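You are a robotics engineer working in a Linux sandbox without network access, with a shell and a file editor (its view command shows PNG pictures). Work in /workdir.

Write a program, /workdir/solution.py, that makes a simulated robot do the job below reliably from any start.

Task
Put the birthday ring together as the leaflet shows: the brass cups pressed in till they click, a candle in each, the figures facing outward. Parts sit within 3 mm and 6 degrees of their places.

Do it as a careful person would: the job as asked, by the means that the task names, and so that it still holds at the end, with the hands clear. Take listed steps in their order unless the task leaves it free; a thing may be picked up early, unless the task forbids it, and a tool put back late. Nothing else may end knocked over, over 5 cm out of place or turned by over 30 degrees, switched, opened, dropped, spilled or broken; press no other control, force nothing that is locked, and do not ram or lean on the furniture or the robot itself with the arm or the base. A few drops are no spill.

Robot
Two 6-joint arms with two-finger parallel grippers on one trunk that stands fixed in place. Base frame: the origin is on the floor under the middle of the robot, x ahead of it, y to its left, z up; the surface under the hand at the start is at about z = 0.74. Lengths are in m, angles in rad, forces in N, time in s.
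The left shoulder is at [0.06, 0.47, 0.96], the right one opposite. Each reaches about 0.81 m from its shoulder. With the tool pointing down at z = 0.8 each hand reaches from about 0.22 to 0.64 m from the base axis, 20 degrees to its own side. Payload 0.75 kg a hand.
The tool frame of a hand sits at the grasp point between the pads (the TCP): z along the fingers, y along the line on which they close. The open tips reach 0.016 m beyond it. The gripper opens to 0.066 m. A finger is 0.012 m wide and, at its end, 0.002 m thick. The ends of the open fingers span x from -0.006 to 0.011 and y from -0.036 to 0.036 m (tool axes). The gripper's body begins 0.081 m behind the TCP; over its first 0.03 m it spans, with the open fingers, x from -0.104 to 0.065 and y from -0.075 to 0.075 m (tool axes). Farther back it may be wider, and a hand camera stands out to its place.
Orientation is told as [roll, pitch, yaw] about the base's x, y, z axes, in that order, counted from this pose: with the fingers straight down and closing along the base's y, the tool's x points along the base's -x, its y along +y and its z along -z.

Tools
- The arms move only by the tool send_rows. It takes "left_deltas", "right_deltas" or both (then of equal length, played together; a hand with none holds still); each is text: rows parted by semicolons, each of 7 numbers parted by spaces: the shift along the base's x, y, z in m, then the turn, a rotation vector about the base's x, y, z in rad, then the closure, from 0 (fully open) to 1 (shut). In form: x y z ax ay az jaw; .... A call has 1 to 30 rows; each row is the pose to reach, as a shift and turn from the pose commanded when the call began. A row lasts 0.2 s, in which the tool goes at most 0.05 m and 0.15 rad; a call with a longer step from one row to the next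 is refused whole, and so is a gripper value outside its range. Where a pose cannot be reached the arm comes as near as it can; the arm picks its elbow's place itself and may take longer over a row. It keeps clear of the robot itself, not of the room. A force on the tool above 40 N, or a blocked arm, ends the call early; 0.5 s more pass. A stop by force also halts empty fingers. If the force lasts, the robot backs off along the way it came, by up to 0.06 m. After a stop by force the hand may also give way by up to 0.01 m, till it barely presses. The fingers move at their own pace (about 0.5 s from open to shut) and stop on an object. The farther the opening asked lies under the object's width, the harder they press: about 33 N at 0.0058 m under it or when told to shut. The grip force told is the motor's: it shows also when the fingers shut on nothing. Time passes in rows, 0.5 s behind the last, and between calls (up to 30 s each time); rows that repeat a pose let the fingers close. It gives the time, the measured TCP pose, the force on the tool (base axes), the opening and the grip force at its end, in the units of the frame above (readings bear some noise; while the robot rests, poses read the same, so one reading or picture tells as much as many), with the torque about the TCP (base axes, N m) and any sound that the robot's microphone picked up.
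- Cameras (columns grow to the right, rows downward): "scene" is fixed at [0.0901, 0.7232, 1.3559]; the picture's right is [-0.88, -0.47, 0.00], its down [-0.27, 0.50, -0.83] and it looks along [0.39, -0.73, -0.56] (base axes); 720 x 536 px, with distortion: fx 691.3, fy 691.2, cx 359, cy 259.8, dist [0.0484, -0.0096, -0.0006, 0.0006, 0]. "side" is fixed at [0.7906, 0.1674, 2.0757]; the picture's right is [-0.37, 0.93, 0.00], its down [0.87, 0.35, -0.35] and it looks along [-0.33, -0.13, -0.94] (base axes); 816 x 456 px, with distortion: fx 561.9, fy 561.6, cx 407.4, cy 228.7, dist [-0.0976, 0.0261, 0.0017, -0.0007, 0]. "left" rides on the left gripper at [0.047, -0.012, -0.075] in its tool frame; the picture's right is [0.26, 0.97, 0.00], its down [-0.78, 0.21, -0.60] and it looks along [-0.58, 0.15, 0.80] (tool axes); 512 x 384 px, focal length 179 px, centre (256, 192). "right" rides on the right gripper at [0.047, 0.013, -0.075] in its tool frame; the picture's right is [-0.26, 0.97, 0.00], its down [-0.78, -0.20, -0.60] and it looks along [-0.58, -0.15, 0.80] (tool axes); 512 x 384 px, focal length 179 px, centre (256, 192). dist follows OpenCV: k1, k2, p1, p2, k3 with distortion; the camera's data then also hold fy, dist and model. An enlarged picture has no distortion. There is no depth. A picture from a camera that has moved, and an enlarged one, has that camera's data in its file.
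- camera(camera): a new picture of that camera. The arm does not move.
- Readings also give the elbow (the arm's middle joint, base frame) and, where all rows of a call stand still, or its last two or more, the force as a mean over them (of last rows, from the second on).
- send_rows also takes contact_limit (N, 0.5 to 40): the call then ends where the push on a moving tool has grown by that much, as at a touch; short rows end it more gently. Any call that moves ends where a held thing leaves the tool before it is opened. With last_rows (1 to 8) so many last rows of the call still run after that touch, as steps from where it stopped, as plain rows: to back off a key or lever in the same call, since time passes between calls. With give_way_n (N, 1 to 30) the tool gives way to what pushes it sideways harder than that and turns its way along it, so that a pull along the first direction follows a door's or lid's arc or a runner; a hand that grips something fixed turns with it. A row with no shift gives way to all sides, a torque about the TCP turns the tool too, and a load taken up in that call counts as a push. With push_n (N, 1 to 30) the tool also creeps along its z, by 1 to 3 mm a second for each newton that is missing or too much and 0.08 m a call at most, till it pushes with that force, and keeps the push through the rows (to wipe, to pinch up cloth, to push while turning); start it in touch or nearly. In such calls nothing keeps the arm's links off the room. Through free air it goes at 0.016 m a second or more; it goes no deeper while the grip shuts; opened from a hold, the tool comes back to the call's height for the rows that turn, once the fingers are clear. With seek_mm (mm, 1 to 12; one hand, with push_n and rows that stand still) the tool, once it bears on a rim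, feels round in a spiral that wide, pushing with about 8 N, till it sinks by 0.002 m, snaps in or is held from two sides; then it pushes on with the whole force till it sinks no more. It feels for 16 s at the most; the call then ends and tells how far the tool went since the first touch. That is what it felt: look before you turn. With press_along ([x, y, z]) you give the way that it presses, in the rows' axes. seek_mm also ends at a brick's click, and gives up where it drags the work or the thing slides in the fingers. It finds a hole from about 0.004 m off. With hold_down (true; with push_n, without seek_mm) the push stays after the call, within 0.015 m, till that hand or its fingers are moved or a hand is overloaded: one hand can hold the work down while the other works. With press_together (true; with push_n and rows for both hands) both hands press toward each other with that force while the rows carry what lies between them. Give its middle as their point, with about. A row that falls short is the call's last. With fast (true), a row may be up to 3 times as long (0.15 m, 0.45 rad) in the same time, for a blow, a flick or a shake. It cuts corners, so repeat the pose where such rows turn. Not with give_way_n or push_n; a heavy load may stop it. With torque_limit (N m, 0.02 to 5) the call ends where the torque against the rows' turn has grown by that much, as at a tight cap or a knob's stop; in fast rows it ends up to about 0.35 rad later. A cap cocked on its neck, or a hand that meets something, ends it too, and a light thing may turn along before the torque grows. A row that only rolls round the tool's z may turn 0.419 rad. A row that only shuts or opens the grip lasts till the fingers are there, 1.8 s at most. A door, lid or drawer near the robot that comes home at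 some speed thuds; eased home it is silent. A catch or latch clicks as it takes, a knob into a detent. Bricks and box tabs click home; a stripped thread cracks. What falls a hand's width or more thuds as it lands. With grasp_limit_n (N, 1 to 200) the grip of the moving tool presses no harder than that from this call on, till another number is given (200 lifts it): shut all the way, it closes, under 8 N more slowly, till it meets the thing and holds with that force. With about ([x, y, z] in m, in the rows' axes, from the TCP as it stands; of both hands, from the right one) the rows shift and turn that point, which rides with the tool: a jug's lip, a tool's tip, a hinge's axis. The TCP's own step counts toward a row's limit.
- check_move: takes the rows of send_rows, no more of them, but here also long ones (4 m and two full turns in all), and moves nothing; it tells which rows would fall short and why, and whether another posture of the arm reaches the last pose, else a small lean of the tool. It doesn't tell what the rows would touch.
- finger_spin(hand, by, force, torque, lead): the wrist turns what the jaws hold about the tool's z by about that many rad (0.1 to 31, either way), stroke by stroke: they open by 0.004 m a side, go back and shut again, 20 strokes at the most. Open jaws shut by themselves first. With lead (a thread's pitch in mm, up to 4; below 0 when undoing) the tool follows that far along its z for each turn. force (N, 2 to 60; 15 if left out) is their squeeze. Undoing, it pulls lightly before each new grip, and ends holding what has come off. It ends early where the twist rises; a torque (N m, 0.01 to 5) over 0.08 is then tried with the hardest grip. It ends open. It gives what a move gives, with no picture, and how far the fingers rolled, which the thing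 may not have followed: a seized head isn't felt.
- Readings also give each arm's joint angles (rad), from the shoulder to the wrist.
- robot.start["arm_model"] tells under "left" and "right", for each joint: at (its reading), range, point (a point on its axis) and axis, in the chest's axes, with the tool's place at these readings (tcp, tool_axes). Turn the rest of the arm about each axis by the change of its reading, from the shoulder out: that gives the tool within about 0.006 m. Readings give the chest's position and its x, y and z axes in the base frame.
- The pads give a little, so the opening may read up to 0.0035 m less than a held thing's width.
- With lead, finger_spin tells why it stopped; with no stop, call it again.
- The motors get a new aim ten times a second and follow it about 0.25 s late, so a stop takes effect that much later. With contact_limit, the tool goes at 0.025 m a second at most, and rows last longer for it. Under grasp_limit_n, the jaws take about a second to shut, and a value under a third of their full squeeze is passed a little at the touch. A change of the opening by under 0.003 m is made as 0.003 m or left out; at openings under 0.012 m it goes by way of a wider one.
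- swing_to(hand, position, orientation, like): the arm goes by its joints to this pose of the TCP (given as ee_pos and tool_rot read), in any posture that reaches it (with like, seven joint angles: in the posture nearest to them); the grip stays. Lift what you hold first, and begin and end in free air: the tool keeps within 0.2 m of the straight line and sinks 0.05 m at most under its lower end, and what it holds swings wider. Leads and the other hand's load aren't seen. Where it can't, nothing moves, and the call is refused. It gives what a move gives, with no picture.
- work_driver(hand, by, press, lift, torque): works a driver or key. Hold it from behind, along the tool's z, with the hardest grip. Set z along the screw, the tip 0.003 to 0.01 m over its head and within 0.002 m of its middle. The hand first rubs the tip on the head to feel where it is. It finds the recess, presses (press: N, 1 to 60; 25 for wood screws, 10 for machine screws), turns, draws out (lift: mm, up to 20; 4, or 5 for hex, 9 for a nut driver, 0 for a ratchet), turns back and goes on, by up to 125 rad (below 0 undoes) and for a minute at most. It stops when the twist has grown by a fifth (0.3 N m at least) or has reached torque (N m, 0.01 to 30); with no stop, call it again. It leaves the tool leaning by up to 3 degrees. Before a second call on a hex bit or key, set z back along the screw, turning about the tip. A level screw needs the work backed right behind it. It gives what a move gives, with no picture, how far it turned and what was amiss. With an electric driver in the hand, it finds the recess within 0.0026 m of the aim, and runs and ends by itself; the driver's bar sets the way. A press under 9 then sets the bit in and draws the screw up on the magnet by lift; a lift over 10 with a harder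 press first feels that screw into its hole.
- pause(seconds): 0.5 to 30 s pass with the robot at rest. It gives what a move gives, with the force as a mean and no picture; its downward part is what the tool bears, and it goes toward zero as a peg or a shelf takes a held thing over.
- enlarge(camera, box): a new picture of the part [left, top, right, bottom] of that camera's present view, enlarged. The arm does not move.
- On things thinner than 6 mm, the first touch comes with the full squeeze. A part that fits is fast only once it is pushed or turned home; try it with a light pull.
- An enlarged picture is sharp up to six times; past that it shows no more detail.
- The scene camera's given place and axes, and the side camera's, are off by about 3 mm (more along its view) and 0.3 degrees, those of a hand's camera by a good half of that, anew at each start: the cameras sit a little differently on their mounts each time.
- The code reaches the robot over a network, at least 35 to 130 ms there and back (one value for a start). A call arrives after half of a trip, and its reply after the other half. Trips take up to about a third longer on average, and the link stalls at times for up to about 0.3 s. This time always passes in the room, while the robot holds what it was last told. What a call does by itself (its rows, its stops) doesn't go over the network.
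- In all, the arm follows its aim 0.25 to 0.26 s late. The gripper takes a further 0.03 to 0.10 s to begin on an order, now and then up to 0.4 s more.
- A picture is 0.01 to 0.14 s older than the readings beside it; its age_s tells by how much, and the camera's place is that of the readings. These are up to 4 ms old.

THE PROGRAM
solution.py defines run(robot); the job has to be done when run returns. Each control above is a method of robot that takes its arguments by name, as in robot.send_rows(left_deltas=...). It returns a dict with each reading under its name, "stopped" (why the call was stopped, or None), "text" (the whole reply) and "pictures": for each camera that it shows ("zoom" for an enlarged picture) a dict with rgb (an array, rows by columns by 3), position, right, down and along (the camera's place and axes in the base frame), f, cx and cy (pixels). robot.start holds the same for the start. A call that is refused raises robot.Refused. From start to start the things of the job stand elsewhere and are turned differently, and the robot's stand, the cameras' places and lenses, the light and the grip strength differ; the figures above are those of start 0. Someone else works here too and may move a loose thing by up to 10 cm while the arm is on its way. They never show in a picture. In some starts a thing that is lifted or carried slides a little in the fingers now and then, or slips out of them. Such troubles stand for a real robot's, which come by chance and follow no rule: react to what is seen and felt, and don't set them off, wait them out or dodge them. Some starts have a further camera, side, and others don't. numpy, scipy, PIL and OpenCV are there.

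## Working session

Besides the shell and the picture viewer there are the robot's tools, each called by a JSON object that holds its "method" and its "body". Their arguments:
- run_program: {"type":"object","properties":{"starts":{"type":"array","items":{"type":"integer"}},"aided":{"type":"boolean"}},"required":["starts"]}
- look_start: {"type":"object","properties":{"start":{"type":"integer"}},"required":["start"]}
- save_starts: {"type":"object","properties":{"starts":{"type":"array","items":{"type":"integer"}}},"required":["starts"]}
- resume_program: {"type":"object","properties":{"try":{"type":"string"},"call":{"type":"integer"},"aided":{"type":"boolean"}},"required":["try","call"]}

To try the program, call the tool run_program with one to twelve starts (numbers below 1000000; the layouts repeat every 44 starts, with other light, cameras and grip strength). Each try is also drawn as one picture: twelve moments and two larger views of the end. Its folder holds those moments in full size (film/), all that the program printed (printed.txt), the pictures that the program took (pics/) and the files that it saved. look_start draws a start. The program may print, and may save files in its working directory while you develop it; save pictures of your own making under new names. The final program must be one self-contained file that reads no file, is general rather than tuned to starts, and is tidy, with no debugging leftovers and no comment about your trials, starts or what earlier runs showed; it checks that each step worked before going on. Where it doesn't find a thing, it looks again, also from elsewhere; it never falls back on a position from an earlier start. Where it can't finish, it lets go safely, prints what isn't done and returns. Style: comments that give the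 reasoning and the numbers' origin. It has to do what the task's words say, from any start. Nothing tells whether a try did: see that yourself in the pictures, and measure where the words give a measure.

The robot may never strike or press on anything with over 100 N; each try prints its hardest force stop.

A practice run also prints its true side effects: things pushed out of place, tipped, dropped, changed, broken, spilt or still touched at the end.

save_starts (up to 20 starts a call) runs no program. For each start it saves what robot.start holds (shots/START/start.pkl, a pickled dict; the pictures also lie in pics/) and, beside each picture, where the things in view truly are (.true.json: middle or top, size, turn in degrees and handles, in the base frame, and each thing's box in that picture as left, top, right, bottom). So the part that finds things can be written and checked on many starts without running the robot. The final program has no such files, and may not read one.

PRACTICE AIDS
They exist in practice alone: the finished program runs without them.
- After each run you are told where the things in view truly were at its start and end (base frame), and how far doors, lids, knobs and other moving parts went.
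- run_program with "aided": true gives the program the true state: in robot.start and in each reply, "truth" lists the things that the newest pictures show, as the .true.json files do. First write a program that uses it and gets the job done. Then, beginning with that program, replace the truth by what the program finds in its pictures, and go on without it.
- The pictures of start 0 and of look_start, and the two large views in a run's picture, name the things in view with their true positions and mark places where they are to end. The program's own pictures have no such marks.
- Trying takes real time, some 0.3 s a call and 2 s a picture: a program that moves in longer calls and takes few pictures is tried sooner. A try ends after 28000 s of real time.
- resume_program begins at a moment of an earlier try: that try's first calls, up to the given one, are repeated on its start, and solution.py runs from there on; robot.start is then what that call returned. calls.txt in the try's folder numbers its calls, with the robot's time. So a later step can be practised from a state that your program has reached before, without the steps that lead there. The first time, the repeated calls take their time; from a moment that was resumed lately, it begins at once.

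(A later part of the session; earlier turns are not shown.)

```bash
cd /workdir && ls src tools && wc -l src/*
```

```text
src:
__pycache__
a_geometry.py
b_shapes.py
c_vision.py
d_arm.py
e_finding.py
f_table.py
g_room.py
h_world.py
header.txt
i_plan.py
j_errand.py
k_job.py

tools:
__pycache__
auto.py
build.py
calib_data.py
calib_fit.py
ctx.sh
dbg.py
dev.py
exp.py
exp_sag.py
exp_survey.py
finger.py
kin.py
ld.py
mont.py
moves.py
repics.py
stub.sh
sub.py
sum.sh
surv.py
t_col.py
t_find.py
t_grip.py
t_leaf.py
t_plan.py
t_sag.py
t_site.py
t_survey.py
t_table.py
tries.py
truth.py
      0 src/__pycache__
    117 src/a_geometry.py
    176 src/b_shapes.py
    336 src/c_vision.py
    297 src/d_arm.py
    250 src/e_finding.py
    128 src/f_table.py
    178 src/g_room.py
    326 src/h_world.py
      6 src/header.txt
    176 src/i_plan.py
    270 src/j_errand.py
    294 src/k_job.py
   2554 totalwc: src/__pycache__: Is a directory
```

```bash
cd /workdir && cat src/k_job.py
```

```text
from j_errand import *


# ---------------------------------------------------------------- the job

PATIENCE = 30                      # for one place: each move counts one, and three if it fails
SETBACKS = 25                      # after so many in all, more trying is likelier to do harm than good


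class Place:
    """A place in the ring: the part that goes there, and its seat in the frame of the quarter that
    holds it. A place can be filled only after the one that it needs."""

    def __init__(self, kind, quarter=None, seat=None, needs=None):
        self.kind, self.quarter, self.seat, self.needs = kind, quarter, seat, needs or quarter
        self.thing, self.effort = None, 0

    def __str__(self):
        if self.kind in QUARTERS:
            return f"the {self.kind} quarter"
        return f"a {self.kind} in the {self.quarter.kind} quarter"

    @property
    def filled(self):
        return self.thing is not None and self.thing.seated

    @property
    def done(self):
        return self.filled and (self.kind != "cup" or self.thing.clicked)

    def misfit(self, T, under):
        """How far a part at T is shifted and turned from its seat, with the quarter at under."""
        foot = pose(None, KNOB * (self.kind in QUARTERS))
        off = difference(T @ foot, under @ self.seat @ foot)
        yaw = {"cup": 0, "candle": 0, "flower": wrap(2 * off[5]) / 2, "heart": wrap(2 * off[5]) / 2}
        return norm(off[:3]), max(lean_of(T), abs(yaw.get(self.kind, off[5])))


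def leaflet_places():
    """All places, in the order of the leaflet's steps."""
    quarters = [Place("blue")]
    for kind in QUARTERS[1:]:
        quarters.append(Place(kind, quarters[-1], NEXT_QUARTER))
    holes = [Place(kind, quarter, seat_in(hole, kind)) for quarter in quarters
             for hole, kind in enumerate(LEAFLET[quarter.kind])]
    cups = [hole for hole in holes if hole.kind == "cup"]
    candles = [Place("candle", cup.quarter, shifted(cup.seat, UP * (CUP_HEIGHT - DEPTH["candle"])), cup)
               for cup in cups]
    return quarters + cups + candles + [hole for kind in FIGURES for hole in holes if hole.kind == kind]


class Job:
    """Does whichever of the leaflet's steps comes first among those that are not done."""

    def __init__(self, robot):
        self.world, self.places = World(robot), leaflet_places()
        self.site = self.errand = None
        self.force = 20.0          # what the last cup took
        self.setbacks = 0

    def undone(self):
        return [place for place in self.places if not place.done]

    @property
    def ring(self):
        """The pose of the ring's centre: where its first quarter lies, or else as planned."""
        blue = self.places[0]
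        return blue.thing.T @ pose(None, (0, -RING_RADIUS, 0)) if blue.filled else self.site

    def goal(self, place):
        if place.quarter is None:
            return quarter_places(self.ring)[0]
        return (place.quarter.thing.T if place.quarter.filled else self.goal(place.quarter)) @ place.seat

    def set_aside(self, thing):
        goal = next(self.goal(place) for place in self.places if place.kind == thing.kind and not place.filled)
        move = plan_move(self.world, thing, goal, keep_out=[*self.ring[:2, 3], 0.115, TABLE])
        if move is None:
            return False
        errand = self.errand = Errand(self.world, thing, move)
        if errand.approach():
            errand.pick()
            errand.put_down(move.end)
        return True

    def unblock(self, thing, goal):
        """Move the loose part away that keeps the hands from a thing or from its goal, if one does."""
        world = self.world
        others = [other for other in world.things if not other.seated and other is not thing and other.kind != "candle"]
        for T in (thing.T, goal):
            others.sort(key=lambda other: norm(other.T[:2, 3] - T[:2, 3]))
            if np.isinf(Stand(world, thing.kind, T, world.room(thing)).costs.min()):
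                for count in range(1, 4):
                    if np.isfinite(Stand(world, thing.kind, T, world.room(thing, *others[:count])).costs.min()):
                        if any(self.set_aside(other) for other in others[:count][::-1]):
                            return True
        return False

    def step(self, place):
        """One pick and place toward filling a place."""
        world = self.world
        if place.filled:
            return self.press(place)
        if place.kind in QUARTERS and any(self.set_aside(thing) for thing in in_the_way(world, self.ring)):
            return
        goal = self.goal(place)
        loose = sorted((thing for thing in world.of_kind(place.kind) if not thing.seated),
                       key=lambda thing: norm(thing.T[:2, 3] - goal[:2, 3]))
        if not loose:
            raise Stuck(f"no {place.kind} is to be seen")
        if place.kind == "five":
            world.read_five(loose[0])
        # A part that is in its place already, as one that has dropped into it, is left there.
        off = difference(loose[0].T, goal) * [1, 1, 1, 0, 0, 0.05 * (place.kind in QUARTERS)]
        if norm(off) < 10 * MM and self.accept(place, loose[0]):
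            return
        for thing in loose:
            move = plan_move(world, thing, goal)
            if move is not None:
                break
        else:
            if self.unblock(thing, goal):
                return
            move = plan_move(world, thing, goal, tight=True)
            if move is None:
                raise Stuck(f"no hand can bring the {thing} to its place")
        errand = self.errand = Errand(world, thing, move)
        if not errand.approach():
            return
        errand.pick()
        errand.arm.clicked = False
        if not move.final or place.quarter is None:
            errand.put_down(move.end)
        elif place.kind == QUARTERS[-1]:
            errand.close_ring(place.quarter.thing, self.places[0].thing)
        elif place.kind in QUARTERS:
            errand.join(place.quarter.thing)
        else:
            errand.plug(place.quarter.thing, place.seat)
        thing.clicked = errand.arm.clicked
        if move.final and not self.accept(place, thing):
            raise Missing(thing, "does not sit right")

    def sits(self, place, thing, view):
        """Whether a picture shows a part in its seat. The joints and holes have half a millimetre
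        of play, so a part that is not in lies far off; 4.5 mm covers the picture's error in depth."""
        try:
            under, T = self.world.measure(view, [place.quarter.thing, thing], 3 * MM)
        except Missing:
            return False
        shift, angle = place.misfit(T, under)
        return shift < (3 if place.kind in QUARTERS else 4.5) * MM and (angle < 4.5 * DEG or place.kind == "cup")

    def accept(self, place, thing):
        """Count a place as filled if a close picture shows the part in it."""
        if place.quarter is not None:
            foot = apply(thing.T, KNOB * (place.kind in QUARTERS))
            outline = outline_of(thing.kind, thing.T)
            if place.kind in QUARTERS:
                outline = outline[norm(outline - foot) < 0.05]
            if not any(self.sits(place, thing, view) for view in self.world.close_looks(foot + UP * 0.02, outline)):
                return False
            if place.kind not in QUARTERS:
                thing.put(self.goal(place), place.quarter.thing)
        place.thing, thing.seated = thing, True
        return True

    def press(self, place):
        """Press a cup home by its rim with both fingertips, harder each time till it clicks."""
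        world, cup = self.world, place.thing
        for room in (pressing_room(world.room(cup)), world.room(cup)):
            stand = pressing_stand(world, cup.T, room)
            if np.isfinite(stand.costs.min()):
                break
        else:
            if self.unblock(cup, cup.T):
                return
            raise Stuck("no hand can press a cup home")
        move = Move(world, stand, stand, True)
        arm, tool = move.arm, move.start @ move.grip.T
        tip = lowest_tip(tool)
        world.use(arm)
        arm.jaw = 1 - 18 * MM / OPEN

        def on_rim(T, height):
            return shifted(tool, apply(T, UP * (CUP_HEIGHT + height)) - apply(tool, tip))

        for force in np.arange(self.force, 46, 6):
            world.travel(arm, on_rim(cup.T, 0.018))
            T, = world.measure(arm.close_view(outline_of("cup", cup.T), 0.03), [cup.base])
            arm.clicked = False
            if arm.dip(on_rim(T @ place.seat, 2 * MM), tip):
                arm.press(tip, force)
            arm.lift(0.018)
            if arm.clicked:
                cup.clicked, self.force = True, force
                return
        place.effort += PATIENCE // 3
        raise Trouble("a cup does not click home")

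    def look_over(self):
        """See that nothing has come loose; each part has to show in its seat from one side at least.
        Cups that have clicked are fast."""
        doubtful = [place for place in self.places[1:] if place.filled and place.kind != "cup"]
        for view in self.world.look_round(self.ring[:2, 3]) if doubtful else ():
            doubtful = [place for place in doubtful if not self.sits(place, place.thing, view)]
            if not doubtful:
                return
        if doubtful:
            raise Missing(doubtful[0].thing, "is not to be seen in its place")

    def review(self):
        """After a search: which of the quarters still lie joined, and on a site that will do.
        Once they carry something, they are not taken up again."""
        ring = self.world.ring
        if any(place.filled for place in self.places[4:]):
            return
        for place in self.places[1:4]:
            if place.filled:
                shift, _ = place.misfit(place.thing.T, place.quarter.thing.T)
                place.thing.seated = place.quarter.filled and shift < APART * 0.75
        if ring and len(self.world.ring) == 1:
            ring[0].seated = norm(difference(self.ring, self.site) * [1, 1, 0, 0, 0, 0.1]) < APART

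    def recover(self, trouble):
        """Get the hand clear, and look for what is not where it was thought to be."""
        troubles = [trouble]
        for _ in range(3):
            try:
                if self.errand:
                    self.errand.give_up()
                self.errand = None
                for thing in {trouble.thing for trouble in troubles if isinstance(trouble, Missing)}:
                    if thing in self.world.things:
                        self.world.find_again(thing)
                if any(isinstance(trouble, Stuck) for trouble in troubles):
                    self.world.survey()
                return self.review()
            except Trouble as again:
                troubles.append(again)
        raise troubles[-1]

    def attempt(self, action, *arguments):
        """Whether an action went through; if not, all is made ready for another go."""
        self.errand = None
        try:
            action(*arguments)
            return True
        except Trouble as trouble:
            print(f"Looking again, since {trouble}.")
            self.recover(trouble)
        self.setbacks += 1
        if self.setbacks == SETBACKS:
            raise Trouble("too much has gone wrong")
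        return False

    def next_place(self):
        return next((place for place in self.undone() if place.effort < PATIENCE
                     and (place.needs is None or place.needs.filled)), None)

    def prepare(self):
        self.world.begin()
        for _ in range(2):
            self.site = plan_ring(self.world)
            if self.site is not None:
                return
            self.world.survey()
        raise Trouble("there is no room for the ring")

    def build(self):
        for _ in range(3):
            while place := self.next_place():
                place.effort += 1 if self.attempt(self.step, place) else 3
            if self.attempt(self.look_over):
                return
        raise Trouble("the ring does not pass the last look")

    def withdraw(self):
        if self.errand and self.errand.held is not None:
            self.errand.abandon()
        with contextlib.suppress(Trouble):
            self.world.use(None)


def run(robot):
    job = Job(robot)
    try:
        job.prepare()
        job.build()
    except (Trouble, robot.Refused) as trouble:
        print(f"Giving up, since {trouble}.")
    job.withdraw()
    for place in job.undone():
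        print(f"Not done: {place}{', which has not clicked' * place.filled}.")
```

```bash
cd /workdir && cat src/j_errand.py
```

```text
from i_plan import *


# ---------------------------------------------------------------- picking and placing

TIPS = np.array([(x, 0, 16) for x in (-1, 7.3)]) * MM    # the ends of the fingers' last edge
# The chamfers take a part from 2 mm off. After three misses at the middle, it is tried round it.
TRIES = np.vstack([np.zeros((3, 2)), arc(0, 0, 1.5, 0, 576, 5)]) * MM
OVER_RING = UP * (RING_HEIGHT + 15 * MM)


def lowest_tip(tool):
    return TIPS[apply(tool, TIPS)[:, 2].argmin()]


class Errand:
    """One pick and place. While the part is gripped, held is its pose in the tool frame."""

    def __init__(self, world, thing, move):
        self.world, self.thing, self.kind, self.move = world, thing, thing.kind, move
        self.arm, self.grip, self.opening = move.arm, move.grip, move.grip.opening(move.skew)
        self.held = self.origin = None

    def over(self, tool, T):
        """A tool pose raised till the fingertips are 15 mm over the part at T."""
        top = outline_of(self.kind, T)[:, 2].max()
        return shifted(tool, UP * (top + 15 * MM - apply(tool, TIPS)[:, 2].min()))

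    def holds(self):
        # The pads give, so the opening reads up to 3.5 mm under the part's width.
        return self.held is not None and -4.5 * MM < self.arm.width - self.grip.width < 3 * MM

    def check(self, moved=True):
        """Make sure that a move ran to its end with the part still in the fingers."""
        if self.held is not None:
            self.thing.put(self.arm.T @ self.held)
            if not self.holds():
                raise Missing(self.thing, "slipped out of the fingers")
        if not moved:
            raise Trouble(f"the {self.arm.name} arm was stopped: {self.arm.stop}")

    def approach(self):
        """Look at the part from close above; False if the move has to be planned again."""
        arm, thing, planned = self.arm, self.thing, self.move.start
        self.world.use(arm)
        thing.T, arm.jaw = planned, 1 - self.opening / OPEN
        self.world.travel(arm, self.over(self.grip.tool(planned, self.move.skew), planned))
        self.origin, = self.world.measure(arm.close_view(outline_of(self.kind, planned)), [thing], 5 * MM)
        off = difference(thing.T, planned)
        return norm(off[:2]) < 4 * MM and norm(off[3:]) < 8 * DEG

    def pick(self):
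        arm, thing, tool = self.arm, self.thing, self.grip.tool(self.origin, self.move.skew)
        self.check(arm.glide(tool, 0.008))
        for _ in range(5):
            # Sideways the fingers centre the part; along their width and length they do not.
            if norm(((arm.T[:3, 3] - tool[:3, 3]) @ tool[:3, :3]) * [1, 0.7, 1]) > 2.2 * MM:
                step = arm.joints(tool) - arm.q
                self.check(arm.nudge(step * (np.abs(step) > [0.001, 0.001, 0.002, 0.01, 0.008, 0.02])))
        if norm(arm.T[:3, 3] - tool[:3, 3]) > 5 * MM:
            raise Missing(thing, "cannot be reached by the fingers")
        pinch = apply(inverse(arm.T) @ tool, PINCH)
        arm.set_jaw(0)
        self.held = shifted(inverse(self.grip.T), (pinch - PINCH) * [1, 0, 1])
        self.check()
        self.check(arm.lift(0.03))
        self.see_held(arm.close_view(outline_of(self.kind, thing.T)), self.move.skew)

    def see_held(self, view, skew=0.0):
        """Fit the held part; between the pads it can slide and swivel, but hardly move across them.
        Friction may have kept a part that was taken askew from turning all the way."""
        tool = view.tool

        def fitted(T, x=0.0, z=0.0, swivel=0.0, twist=0.7 * DEG, yaw=0.0):
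            pinch = apply(tool, PINCH)
            T = pose(turn(tool[:3, 1] * swivel + UP * yaw), pinch + tool[:3, :3] @ [x, 0, z]) @ shifted(T, -pinch)
            prior = spread([2 * MM, 0.4 * MM, 1.3 * MM], [twist, 3 * DEG, twist], tool[:3, :3])
            # That holds at the pinch, and is carried over to the part's origin.
            lever = np.eye(6)
            lever[:3, 3:] = cross(np.eye(3), pinch - T[:3, 3]).T
            body = Body(self.kind, T, lever.T @ prior @ lever)
            fit([view], [body], None, (), narrowing(3 * MM * view.f / 0.1))
            return body

        body = max((fitted(tool @ self.held, twist=0.7 * DEG + abs(skew) / 4, yaw=-angle)
                    for angle in {0, skew / 2, skew}), key=lambda body: body.score)
        for _ in range(3):
            # A part that has slid by more than 3 mm is found only from a start that is nearer to it.
            # Most parts then score about 0.5, but a cup's circles still fit when it has swivelled.
            if body.score > (0.94 if self.kind == "cup" else 0.68):
                break
            starts = itertools.product((0, -4 * MM, 4 * MM), (0, 4 * MM), (0, -8 * DEG, 8 * DEG))
            best = max((fitted(body.T, *start, 1.5 * DEG) for start in starts), key=lambda body: body.score)
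            if best.score < body.score + 0.05 or best.matched <= body.matched:
                break
            body = best
        if body.score < FITS:
            raise Trouble(f"the {self.thing} cannot be made out in the fingers")
        self.held = inverse(tool) @ body.T

    def carry(self, T):
        try:
            self.world.travel(self.arm, T @ inverse(self.held), self.thing, self.held)
        finally:
            self.check()

    def hover(self, T):
        """Bring the held part to a pose, and see how it lies in the fingers there."""
        self.carry(T)
        self.see_held(self.arm.close_view(outline_of(self.kind, self.thing.T)))

    def bring_to(self, T):
        """The tool's pose that puts the held part at T, or at the nearest pose that looks the same."""
        now = self.arm.T @ self.held
        if self.kind in ("cup", "candle") and T[2, 2] > 0.9:
            T = pose(aligning(now[:3, 2], T[:3, 2]) @ now[:3, :3], T[:3, 3])
        else:
            T = min(twins(self.kind, T), key=lambda twin: norm(difference(twin, now)[3:]))
        return T @ inverse(self.held)

    def height_over(self, T):
        return (self.arm.T @ self.held)[2, 3] - T[2, 3]

    def sinks_into(self, seat):
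        """Go down till something bears the part, and tell whether it has then come to its seat."""
        moved = self.arm.sink(self.height_over(seat) + 4 * MM)
        seated = self.height_over(seat) < 4.5 * MM
        self.check(moved or seated)
        return seated

    def let_go(self, base=None):
        """Open the fingers and rise clear of the part."""
        arm = self.arm
        arm.relax()
        self.thing.put(arm.T @ self.held, base)
        self.held = None
        arm.set_jaw(self.opening)
        self.check(arm.lift(self.over(arm.T, self.thing.T)[2, 3] - arm.T[2, 3]))

    def put_down(self, T):
        arm, thing = self.arm, self.thing
        self.hover(shifted(T, UP * 15 * MM))
        self.check(arm.glide(shifted(T, UP * 3 * MM) @ inverse(self.held), 0.004))
        if not self.sinks_into(T):
            raise Trouble(f"something lies under the {thing}")
        self.let_go()
        thing.T = shifted(T, (thing.T[:3, 3] - T[:3, 3]) * [1, 1, 0])
        self.world.measure(arm.close_view(outline_of(self.kind, thing.T)), [thing])

    def insert(self, locate, point, span=0.0):
        """Lower the part into its seat, which locate looks for, with the given point of it first."""
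        arm, depth = self.arm, DEPTH[self.kind]
        for offset in TRIES:
            seat = locate()
            entry = shifted(seat, np.r_[offset, depth - 1 * MM])
            self.check(arm.dip(self.bring_to(entry), apply(self.held, point), span))
            if self.sinks_into(seat):
                return
            # The part stands on the rim of its seat. That tells its height, and so its distance
            # along the line of sight, which is what a picture tells least well.
            sight = unit(apply(arm.T @ self.held, point) - (arm.T @ arm.eye)[:3, 3])
            lower = 0.6 * np.clip(self.height_over(seat) - depth + 1 * MM, -3 * MM, 3 * MM)
            self.held = shifted(self.held, sight @ arm.T[:3, :3] * lower / max(-sight[2], 0.6))
            self.check(arm.lift(max(depth + 12 * MM - self.height_over(seat), 5 * MM)))
        raise Trouble(f"the {self.thing} does not go in")

    def see_past(self, quarter, points, hover):
        """Where a quarter is, seen from near a hovering pose of the held part, but so that neither
        it nor the hand hides these points of the quarter's own frame."""
        arm, tool, points = self.arm, hover @ inverse(self.held), apply(quarter.T, points)
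        whole = HandView(arm, arm.frame)
        cover = cv2.dilate(whole.hidden | whole.draw(SOLIDS[self.kind], arm.T @ self.held), np.ones((7, 7)))
        room = self.world.room(self.thing)
        load = np.vstack([hand_points(arm, arm.width), apply(self.held, part_points(self.kind))])

        def worth(T):
            pixels = whole.project(apply(arm.T @ inverse(T), points))
            shown = np.mean(whole.inside(pixels, 10) & ~whole.lookup(cover, pixels))
            # The flatter the line of sight, the more an error in height shows as one in place.
            sight = (T @ arm.eye)[:3, 3] - points.mean(0)
            slant = max(norm(sight[:2]) / sight[2] - max(0.5, np.tan(lean_of(T @ pose(DOWN))) + 0.3), 0)
            return min(shown, 0.85) - slant - norm(T[:3, 3] - tool[:3, 3]) / 0.2

        steps = np.array([-110, -80, -60, -40, -25, -12, 0, 12, 25, 40, 60, 80, 110]) * MM
        poses = sorted((shifted(tool, (x, y, z)) for x in steps for y in steps for z in (0, 0.02, 0.04)), key=worth)
        best = next((T for T in poses[::-1] if arm.reaches(T) and room.clearance(apply(T, load)) >= 8 * MM
                     and arm.joints(T)[2] > min(arm.joints(tool)[2], EASY_ELBOW) - 0.02), tool)
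        self.carry(best @ self.held)
        return self.world.measure(arm.close_view(points, 0.025), [quarter], held=(self.thing, self.held))[0]

    def plug(self, quarter, seat):
        """Set a cup, candle or figure into a quarter, in whose frame seat is its pose."""
        depth = DEPTH[self.kind]
        mouth = apply(seat, np.insert(arc(0, 0, CUP_RIM, 0, 360, 24), 2, depth, axis=1))
        raised = UP * (depth + 12 * MM)

        def locate():
            T = self.see_past(quarter, mouth, shifted(self.move.end, raised)) @ seat
            self.hover(self.bring_to(shifted(T, raised)) @ self.held)
            return T

        self.insert(locate, np.zeros(3))
        self.let_go(quarter)

    def see_end(self, quarter, end):
        """Where a quarter is, seen by its knob or its socket."""
        rim = SOLIDS[self.kind][0].rings[-1]
        return self.see_past(quarter, rim[norm(rim - end) < 0.055], shifted(self.move.end, OVER_RING))

    def join(self, before):
        """Lower a quarter's knob into the socket before it."""
        def locate():
            seat = self.see_end(before, SOCKET) @ NEXT_QUARTER
            self.hover(shifted(seat, OVER_RING))
            return seat

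        self.insert(locate, KNOB, 0.04)
        self.let_go()
        self.thing.T = before.T @ NEXT_QUARTER

    def close_ring(self, before, after):
        """Lower the last quarter into both joints. The play of the others leaves its gap up to 4 mm
        off. So it goes in tilted, knob first, which draws the quarter before it along till its own
        socket, 9 mm higher, is over the knob after it."""
        arm = self.arm
        for offset in TRIES:
            seat = self.see_end(before, SOCKET) @ NEXT_QUARTER
            first, second = apply(seat, KNOB), apply(self.see_end(after, KNOB), KNOB)
            level = aligning(unit(apply(seat, SOCKET) - first), unit(second - first)) @ seat[:3, :3]
            tilted = level @ rot_y(4.5 * DEG)
            self.hover(pose(tilted, first - tilted @ KNOB + OVER_RING))
            knob_in, socket_in = (pose(tilted, place - tilted @ end + np.r_[offset, RING_HEIGHT - 1 * MM])
                                  for end, place in ((KNOB, first), (SOCKET, second)))
            self.check(arm.dip(self.bring_to(knob_in), apply(self.held, KNOB), 0.06))
            self.check(arm.glide(self.bring_to(shifted(knob_in, -UP * 4.5 * MM))))
            self.check(arm.dip(self.bring_to(socket_in), apply(self.held, SOCKET), 0.06, 4.5 * MM))
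            seat = pose(level, second - level @ SOCKET)
            self.check(arm.glide(self.bring_to(shifted(seat, UP * 8 * MM))))
            if self.sinks_into(seat):
                self.let_go()
                self.thing.T = seat
                return
            self.check(arm.lift(OVER_RING[2] - self.height_over(seat)))
        raise Trouble(f"the {self.thing} does not go in")

    def give_up(self):
        """After trouble: put back what is still held, and get the hand clear."""
        arm = self.arm
        if self.holds():
            self.carry(shifted(self.origin, UP * 0.03))
            with contextlib.suppress(Trouble):
                self.see_held(arm.close_view(outline_of(self.kind, self.thing.T)))
            if self.kind == "candle" and self.origin[2, 2] > 0.9:
                self.insert(lambda: self.origin, np.zeros(3))      # into the hole in its rack
            else:
                self.check(arm.dip(self.bring_to(shifted(self.origin, UP * 15 * MM)), self.held[:3, 3]))
                self.sinks_into(self.origin)
            self.let_go()
            self.thing.T = self.origin
        else:
            self.held = None
            arm.set_jaw(max(self.opening, arm.width))
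            arm.lift(0.04)

    def abandon(self):
        """Set down what is held wherever the hand is."""
        if self.holds():
            self.arm.sink(outline_of(self.kind, self.arm.T @ self.held)[:, 2].min() - TABLE + 4 * MM)
        self.held = None
        self.give_up()
```

```bash
cd /workdir && cat src/h_world.py
```

```text
from g_room import *


# ---------------------------------------------------------------- what the robot knows

# Where the right hand looks in a survey (the left one mirrors it): the point on the table, and the
# tool's yaw, lean and direction of lean in degrees. The postures differ in every joint, which the
# calibration needs, and they show each part of the table from several sides.
SURVEY = [(0.27, -0.22, 0, 0, 0), (0.45, -0.30, -90, 0, 0), (0.47, -0.20, 20, 10, 30),
          (0.66, -0.32, 0, 25, 0), (0.48, -0.14, 90, 10, 0), (0.50, 0.14, 150, 35, 60),
          (0.30, 0.10, 30, 25, 80), (0.42, 0.02, -60, 20, 70), (0.74, -0.05, 10, 50, 20)]
PARK = (0.29, -0.45, 1.08)         # in front of the arm's own shoulder, over everything
# How far the calibrated camera may still lie from its true pose.
CAMERA_SPREAD = spread([1.5 * MM, 1.5 * MM, 2 * MM], 0.3 * DEG)


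# The share of a part's outline that has to fit. Parts that are there score 0.7 to 1 in a close
# picture, and a bare spot or a part that lies some millimetres off scores under 0.5.
FITS = 0.55
APART = 20 * MM                    # quarters that are seen this far from their joint have left it


class Missing(Trouble):
    """A part is not where it was thought to be."""

    def __init__(self, thing, text="is not where it was"):
        super().__init__(f"the {thing} {text}")
        self.thing = thing


class Stuck(Trouble):
    """There is no way on with what is known of the table."""


class Thing:
    """One of the ring's parts. In a quarter's hole, it goes along with that quarter, its base."""

    def __init__(self, kind, T):
        self.kind, self.local, self.base = kind, T, None
        self.seated = self.clicked = False

    def __str__(self):
        return self.kind + " quarter" * (self.kind in QUARTERS)

    @property
    def T(self):
        return self.local if self.base is None else self.base.T @ self.local

    @T.setter
    def T(self, T):
        self.local = T if self.base is None else inverse(self.base.T) @ T

    def put(self, T, base=None):
        self.base, self.T = base, T

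    def body(self, shift, offset):
        """A body to fit, which starts at an offset and may lie about shift from there."""
        # What is seen of a quarter may leave its place along its arc open; joined, it rarely turns.
        T, yaw = shifted(self.T, offset), shift / 0.2 if self.seated and self.kind in QUARTERS else 5 * DEG
        if self.base is None:
            return resting_body(self.kind, T, shift, yaw)
        return Body(self.kind, T, spread(shift, [3 * DEG, 3 * DEG, yaw]), DEPTH[self.kind] + 0.5 * MM)


def outline_of(kind, T):
    return apply(T, corners(kind))


def narrowing(reach):
    """Search distances in pixels for a fit that may start this far off."""
    return [r for r in (reach, reach / 2, reach / 4) if r > 4] + [4, 3]


class World:
    """The arms and what they have seen, with moves that keep clear of all of it."""

    def __init__(self, robot):
        self.arms = [Arm(robot, name) for name in ("right", "left")]
        self.things, self.working = [], None
        self.table = self.fixed = None
        self.tours = 0

    def of_kind(self, *kinds):
        return [thing for thing in self.things if thing.kind in kinds]

    @property
    def ring(self):
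        return [quarter for quarter in self.of_kind(*QUARTERS) if quarter.seated]

    def known(self, *without):
        return [(thing.kind, thing.T) for thing in self.things if thing not in without]

    def room(self, *without):
        return Room(np.vstack([columns(*part) for part in self.known(*without)]), self.fixed)

    def parking(self, arm):
        return pose(DOWN, np.array(PARK) * [1, arm.side, 1])

    def tour(self):
        """Pictures of the whole table from 0.29 m above it; each tour turns the cameras anew."""
        self.use(None)
        spin = rot_z((0, 45, -45)[self.tours % 3] * DEG)
        self.tours += 1
        views = []
        for arm in self.arms:
            arm.jaw = 0.0
            for x, y, yaw, lean, toward in SURVEY:
                R = tool_axes(yaw * DEG * arm.side, lean * DEG, toward * DEG * arm.side)
                place = np.array([x, y * arm.side, TABLE]) + R[:, 2] * 0.29 / R[2, 2] - R[:, 0] * 0.025
                arm.follow(evenly(arm.q, np.clip(arm.joints(pose(R @ spin, place)), LOWEST, HIGHEST)))
                views.append(arm.wide_view())
            arm.follow(evenly(arm.q, arm.joints(self.parking(arm))))
        return views

    def begin(self):
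        """Calibrate the arms on the quarters, and find everything."""
        for arm in self.arms:
            arm.swing(arm.joints(self.parking(arm)))
        for _ in range(3):
            views = self.tour()
            if calibrate(self.arms, views):
                return self.survey(views)
        raise Trouble("the four quarters were not all found")

    def survey(self, views=()):
        """Find the ring and all loose parts afresh, and map what else stands on the table."""
        views = list(views) or self.tour()
        for looks_left in (1, 0):
            self.things = [thing for thing in self.things if thing.seated]
            self.spot_ring(views)
            for kind in QUARTERS + FIGURES + ("cup", "candle"):
                if wanted := COUNTS[kind] - len(self.of_kind(kind)):
                    self.things += [Thing(kind, T) for T in self.sought(views, kind, AREA, 0.4)[:wanted]]
            if len(self.things) == sum(COUNTS.values()) or not looks_left:
                break
            views += self.tour()
        self.table = Table(views, self.known())
        self.fixed = fixed_room(self.table)

    def sought(self, views, kind, area, least, *lost):
        """The poses at which some views show parts of a kind that are not known, the likeliest first.

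        Other brass things look much like a cup on its side. So a part counts as less likely where
        it does not stand upright, or where something foreign stood before.
        """
        def belief(body):
            upright = body.T[2, 2] > 0.9
            foreign = self.table and not self.table.room_at(body.T[:2, 3]) and not (upright and kind == "candle")
            return body.score * body.colour_score * (1 if upright else 0.6) * (0.5 if foreign else 1)

        known = self.known(*lost)
        taken, poses = [T for other, T in known if other == kind], []
        for body in sorted(find(views, kind, area, known, bool(self.ring)), key=belief, reverse=True):
            middle = CORES[kind].mean(0)
            if body.score > least and belief(body) > 0.27 and all(
                    norm(apply(T, middle) - apply(body.T, middle)) > 15 * MM for T in taken + poses):
                poses.append(body.T)
        return poses

    def spot(self, thing, views, area):
        """Note where some views show a loose part, if they show it."""
        found = self.sought(views, thing.kind, area, FITS, thing)
        if found:
            thing.put(found[0])
        return bool(found)

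    def spot_ring(self, views, area=AREA):
        """Note where some views show the joined quarters, if they do. From afar one of them may be
        fitted a centimetre along its arc, so all move as the middlemost does, unless they lie apart."""
        ring = self.ring
        seen = {quarter: T for quarter in ring for T in self.sought(views, quarter.kind, area, FITS, *ring)[:1]}
        if not seen:
            return False
        moves = [T @ inverse(quarter.T) for quarter, T in seen.items()]
        places = np.array([quarter.T[:3, 3] for quarter in ring])
        move = min(moves, key=lambda a: sum(norm(apply(a, places) - apply(b, places)).sum() for b in moves))
        for quarter in ring:
            quarter.T = move @ quarter.T
            if norm(seen.get(quarter, quarter.T)[:2, 3] - quarter.T[:2, 3]) > APART:
                quarter.T = seen[quarter]
        return len(seen) >= min(len(ring), 3)

    def viewpoints(self, point, aside, distance):
        """Clear poses from which a camera sees a point at this distance, by an angle aside from
        the fingers' direction: the arm, the pose and the direction of sight for each."""
        room, found = self.room(), []
        for arm in self.arms:
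            hand, away = hand_points(arm, OPEN), point - arm.shoulder
            sight = unit(np.array([-np.sin(aside), -arm.eye[1, 3] / 0.1, np.cos(aside)]))
            for yaw in np.arange(0, 360, 30) * DEG:
                for lean in np.array([0, 20, 40]) * DEG:
                    R = tool_axes(yaw, lean, np.arctan2(away[1], away[0]))
                    T = pose(R, point - R @ (sight * distance + arm.eye[:3, 3]))
                    points = apply(T, hand)
                    if (arm.reaches(T, 0.05) and points[:, 2].min() > TABLE + 0.03
                            and room.clearance(points) >= MARGINS[-1]):
                        found.append((arm, T, R @ sight))
        return found

    def go_and_look(self, arm, T):
        self.use(arm)
        arm.jaw = 0.0
        self.travel(arm, T)

    def look_from(self, point, distance):
        """Bring a camera to this distance from a point, each time from as different a side as can
        be, six times at the most. Yields the arm."""
        options, sights = self.viewpoints(point, 14 * DEG, distance), []

        def worth(option):
            arm, T, sight = option
            effort = 0.04 * norm(arm.joints(T) - arm.q) + 0.1 * (arm is not self.working)
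            return (norm(sight - sights).min() if sights else -0.5 * norm(sight + UP)) - effort

        for _ in range(min(len(options), 6)):
            arm, T, sight = max(options, key=worth)
            sights.append(sight)
            self.go_and_look(arm, T)
            yield arm

    def look_round(self, centre):
        return (arm.wide_view() for arm in self.look_from(np.r_[centre[:2], TABLE], 0.27))

    def close_looks(self, point, outline):
        """Close pictures of a point: from where the hand is, if it is near, and from two more sides."""
        if self.working and norm(self.working.T[:3, 3] - point) < 0.1:
            yield self.working.close_view(outline, 0.025)
        for _, arm in zip(range(2), self.look_from(point, 0.18)):
            yield arm.close_view(outline, 0.025)

    def find_again(self, thing):
        """Search for a part round where it was last, and then everywhere. If it is one of the
        joined quarters, the others will have moved with it."""
        joined = thing.seated = thing in self.ring
        centre, views = np.mean([part.T[:2, 3] for part in (self.ring if joined else [thing])], 0), []
        area = (np.maximum(centre - 0.2, AREA[0]), np.minimum(centre + 0.2, AREA[1]))
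        for view in self.look_round(centre):
            views.append(view)
            if len(views) % 3 == 0 and (self.spot_ring(views, area) if joined else self.spot(thing, views, area)):
                return
        self.survey()

    def read_five(self, five):
        """Tell the five's front from its back, which only a picture of its face can."""
        middle = apply(five.T, [0, 0, 40 * MM])
        options = self.viewpoints(middle, 40 * DEG, 0.19) + self.viewpoints(middle, 20 * DEG, 0.17)
        options.sort(key=lambda option: -abs(option[2] @ five.T[:3, 1]) - 0.1 * (option[0] is self.working))
        lead = 0
        for arm, T, _ in options[:12:3]:
            self.go_and_look(arm, T)
            view = arm.close_view(outline_of("five", five.T))
            ways = [resting_body("five", five.T @ pose(rot_z(angle)), 3 * MM, 5 * DEG) for angle in (0, np.pi)]
            for body in ways:
                fit([view], [body], None, self.known(five), narrowing(5 * MM * view.f / 0.18))
            if max(body.score for body in ways) > FITS:
                lead += ways[0].matched - ways[1].matched
            if abs(lead) > 0.12 * ways[0].count:
                five.T = five.T @ pose(rot_z(np.pi * (lead < 0)))
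                return
        raise Missing(five, "cannot be read")

    def use(self, arm):
        """Only one arm is over the table at a time."""
        if self.working not in (None, arm):
            self.travel(self.working, self.parking(self.working))
        self.working = arm
        if arm is not None:
            # The robot may have reset the arm's aim unasked, and rows would carry that error along.
            arm.swing(arm.aim)

    def route(self, arm, goal, held, grip):
        """Up, across and down to a pose, as low as leaves room: what slips out should not fall far."""
        room, start = self.room(held), arm.T
        points = hand_points(arm, max(arm.width, OPEN * (1 - arm.jaw)))
        if held is not None:
            points = np.vstack([points, apply(grip, part_points(held.kind))])
        for rise in (0, 0.01, 0.02, 0.035, 0.05, 0.07, 0.09, 0.12, 0.16, 0.22):
            level = min(start[2, 3], goal[2, 3]) + rise
            up, down = ([arm.joints(T)] + arm.upward(T, level - T[2, 3]) * int(level > T[2, 3])
                        for T in (start, goal))
            across = evenly(up[-1], down[-1])
            checked = np.linspace(up[-1], down[-1], 3 * len(across) + 1)
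            swept = apply(np.array([arm.tool(q) for q in checked]), points)
            if swept[..., 2].min() > TABLE + 10 * MM and room.clearance(swept).min() >= 12 * MM:
                break
        return up[1:] + across + down[-2::-1]

    def travel(self, arm, goal, held=None, grip=None):
        for _ in range(4):
            if arm.follow(self.route(arm, goal, held, grip)):
                return
            # Only with the elbow stretched can its friction alone have stopped the move.
            if arm.q[2] > EASY_ELBOW or "force" not in arm.stop:
                break
        raise Stuck(f"the {arm.name} arm was stopped on its way: {arm.stop}")

    def measure(self, view, things, slack=4 * MM, held=None):
        """Fit things to a picture and note where they are. The poses returned are those at which
        the arm, going by its own calibration, will meet them; its errors so drop out."""
        arm = view.arm
        cups = [cup for cup in self.of_kind("cup") if cup.seated and cup.base is things[0] and cup not in things]
        others = self.known(*things, *cups, held and held[0]) + ([(held[0].kind, arm.T @ held[1])] if held else [])
        # A fit finds a small part from 4 mm off, so where it fails it starts anew from all round.
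        starts = [(np.zeros(3), slack), (np.zeros(3), 2.5 * slack)]
        starts += [(np.r_[offset, 0] * MM, slack) for radius, count in ((5, 7), (10, 13))
                   for offset in arc(0, 0, radius, 0, 360, count)[1:]]
        results = []
        for offset, shift in starts:
            bodies = [thing.body(shift, offset) for thing in things]
            bodies[0].cups = [cup.local for cup in cups]
            fit([view], bodies, CAMERA_SPREAD, others, narrowing(shift * view.f / view.depth(things[0].T[:3, 3])))
            results.append((min(bodies, key=lambda body: body.score), bodies, arm.tool(view.q) @ inverse(view.tool)))
            view.place()
            if results[-1][0].score > FITS + 0.15 or not results[-1][0].count:
                break
        worst, bodies, own = max(results, key=lambda result: result[0].score)
        if worst.score < FITS:
            raise Missing(things[bodies.index(worst)])
        if things[0] in self.ring:
            # Joined quarters move together.
            shift = bodies[0].T[:3, 3] - things[0].T[:3, 3]
            for quarter in self.ring:
                quarter.T = shifted(quarter.T, shift)
        for thing, body in zip(things, bodies):
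            thing.T = body.T
        return [own @ body.T for body in bodies]
```

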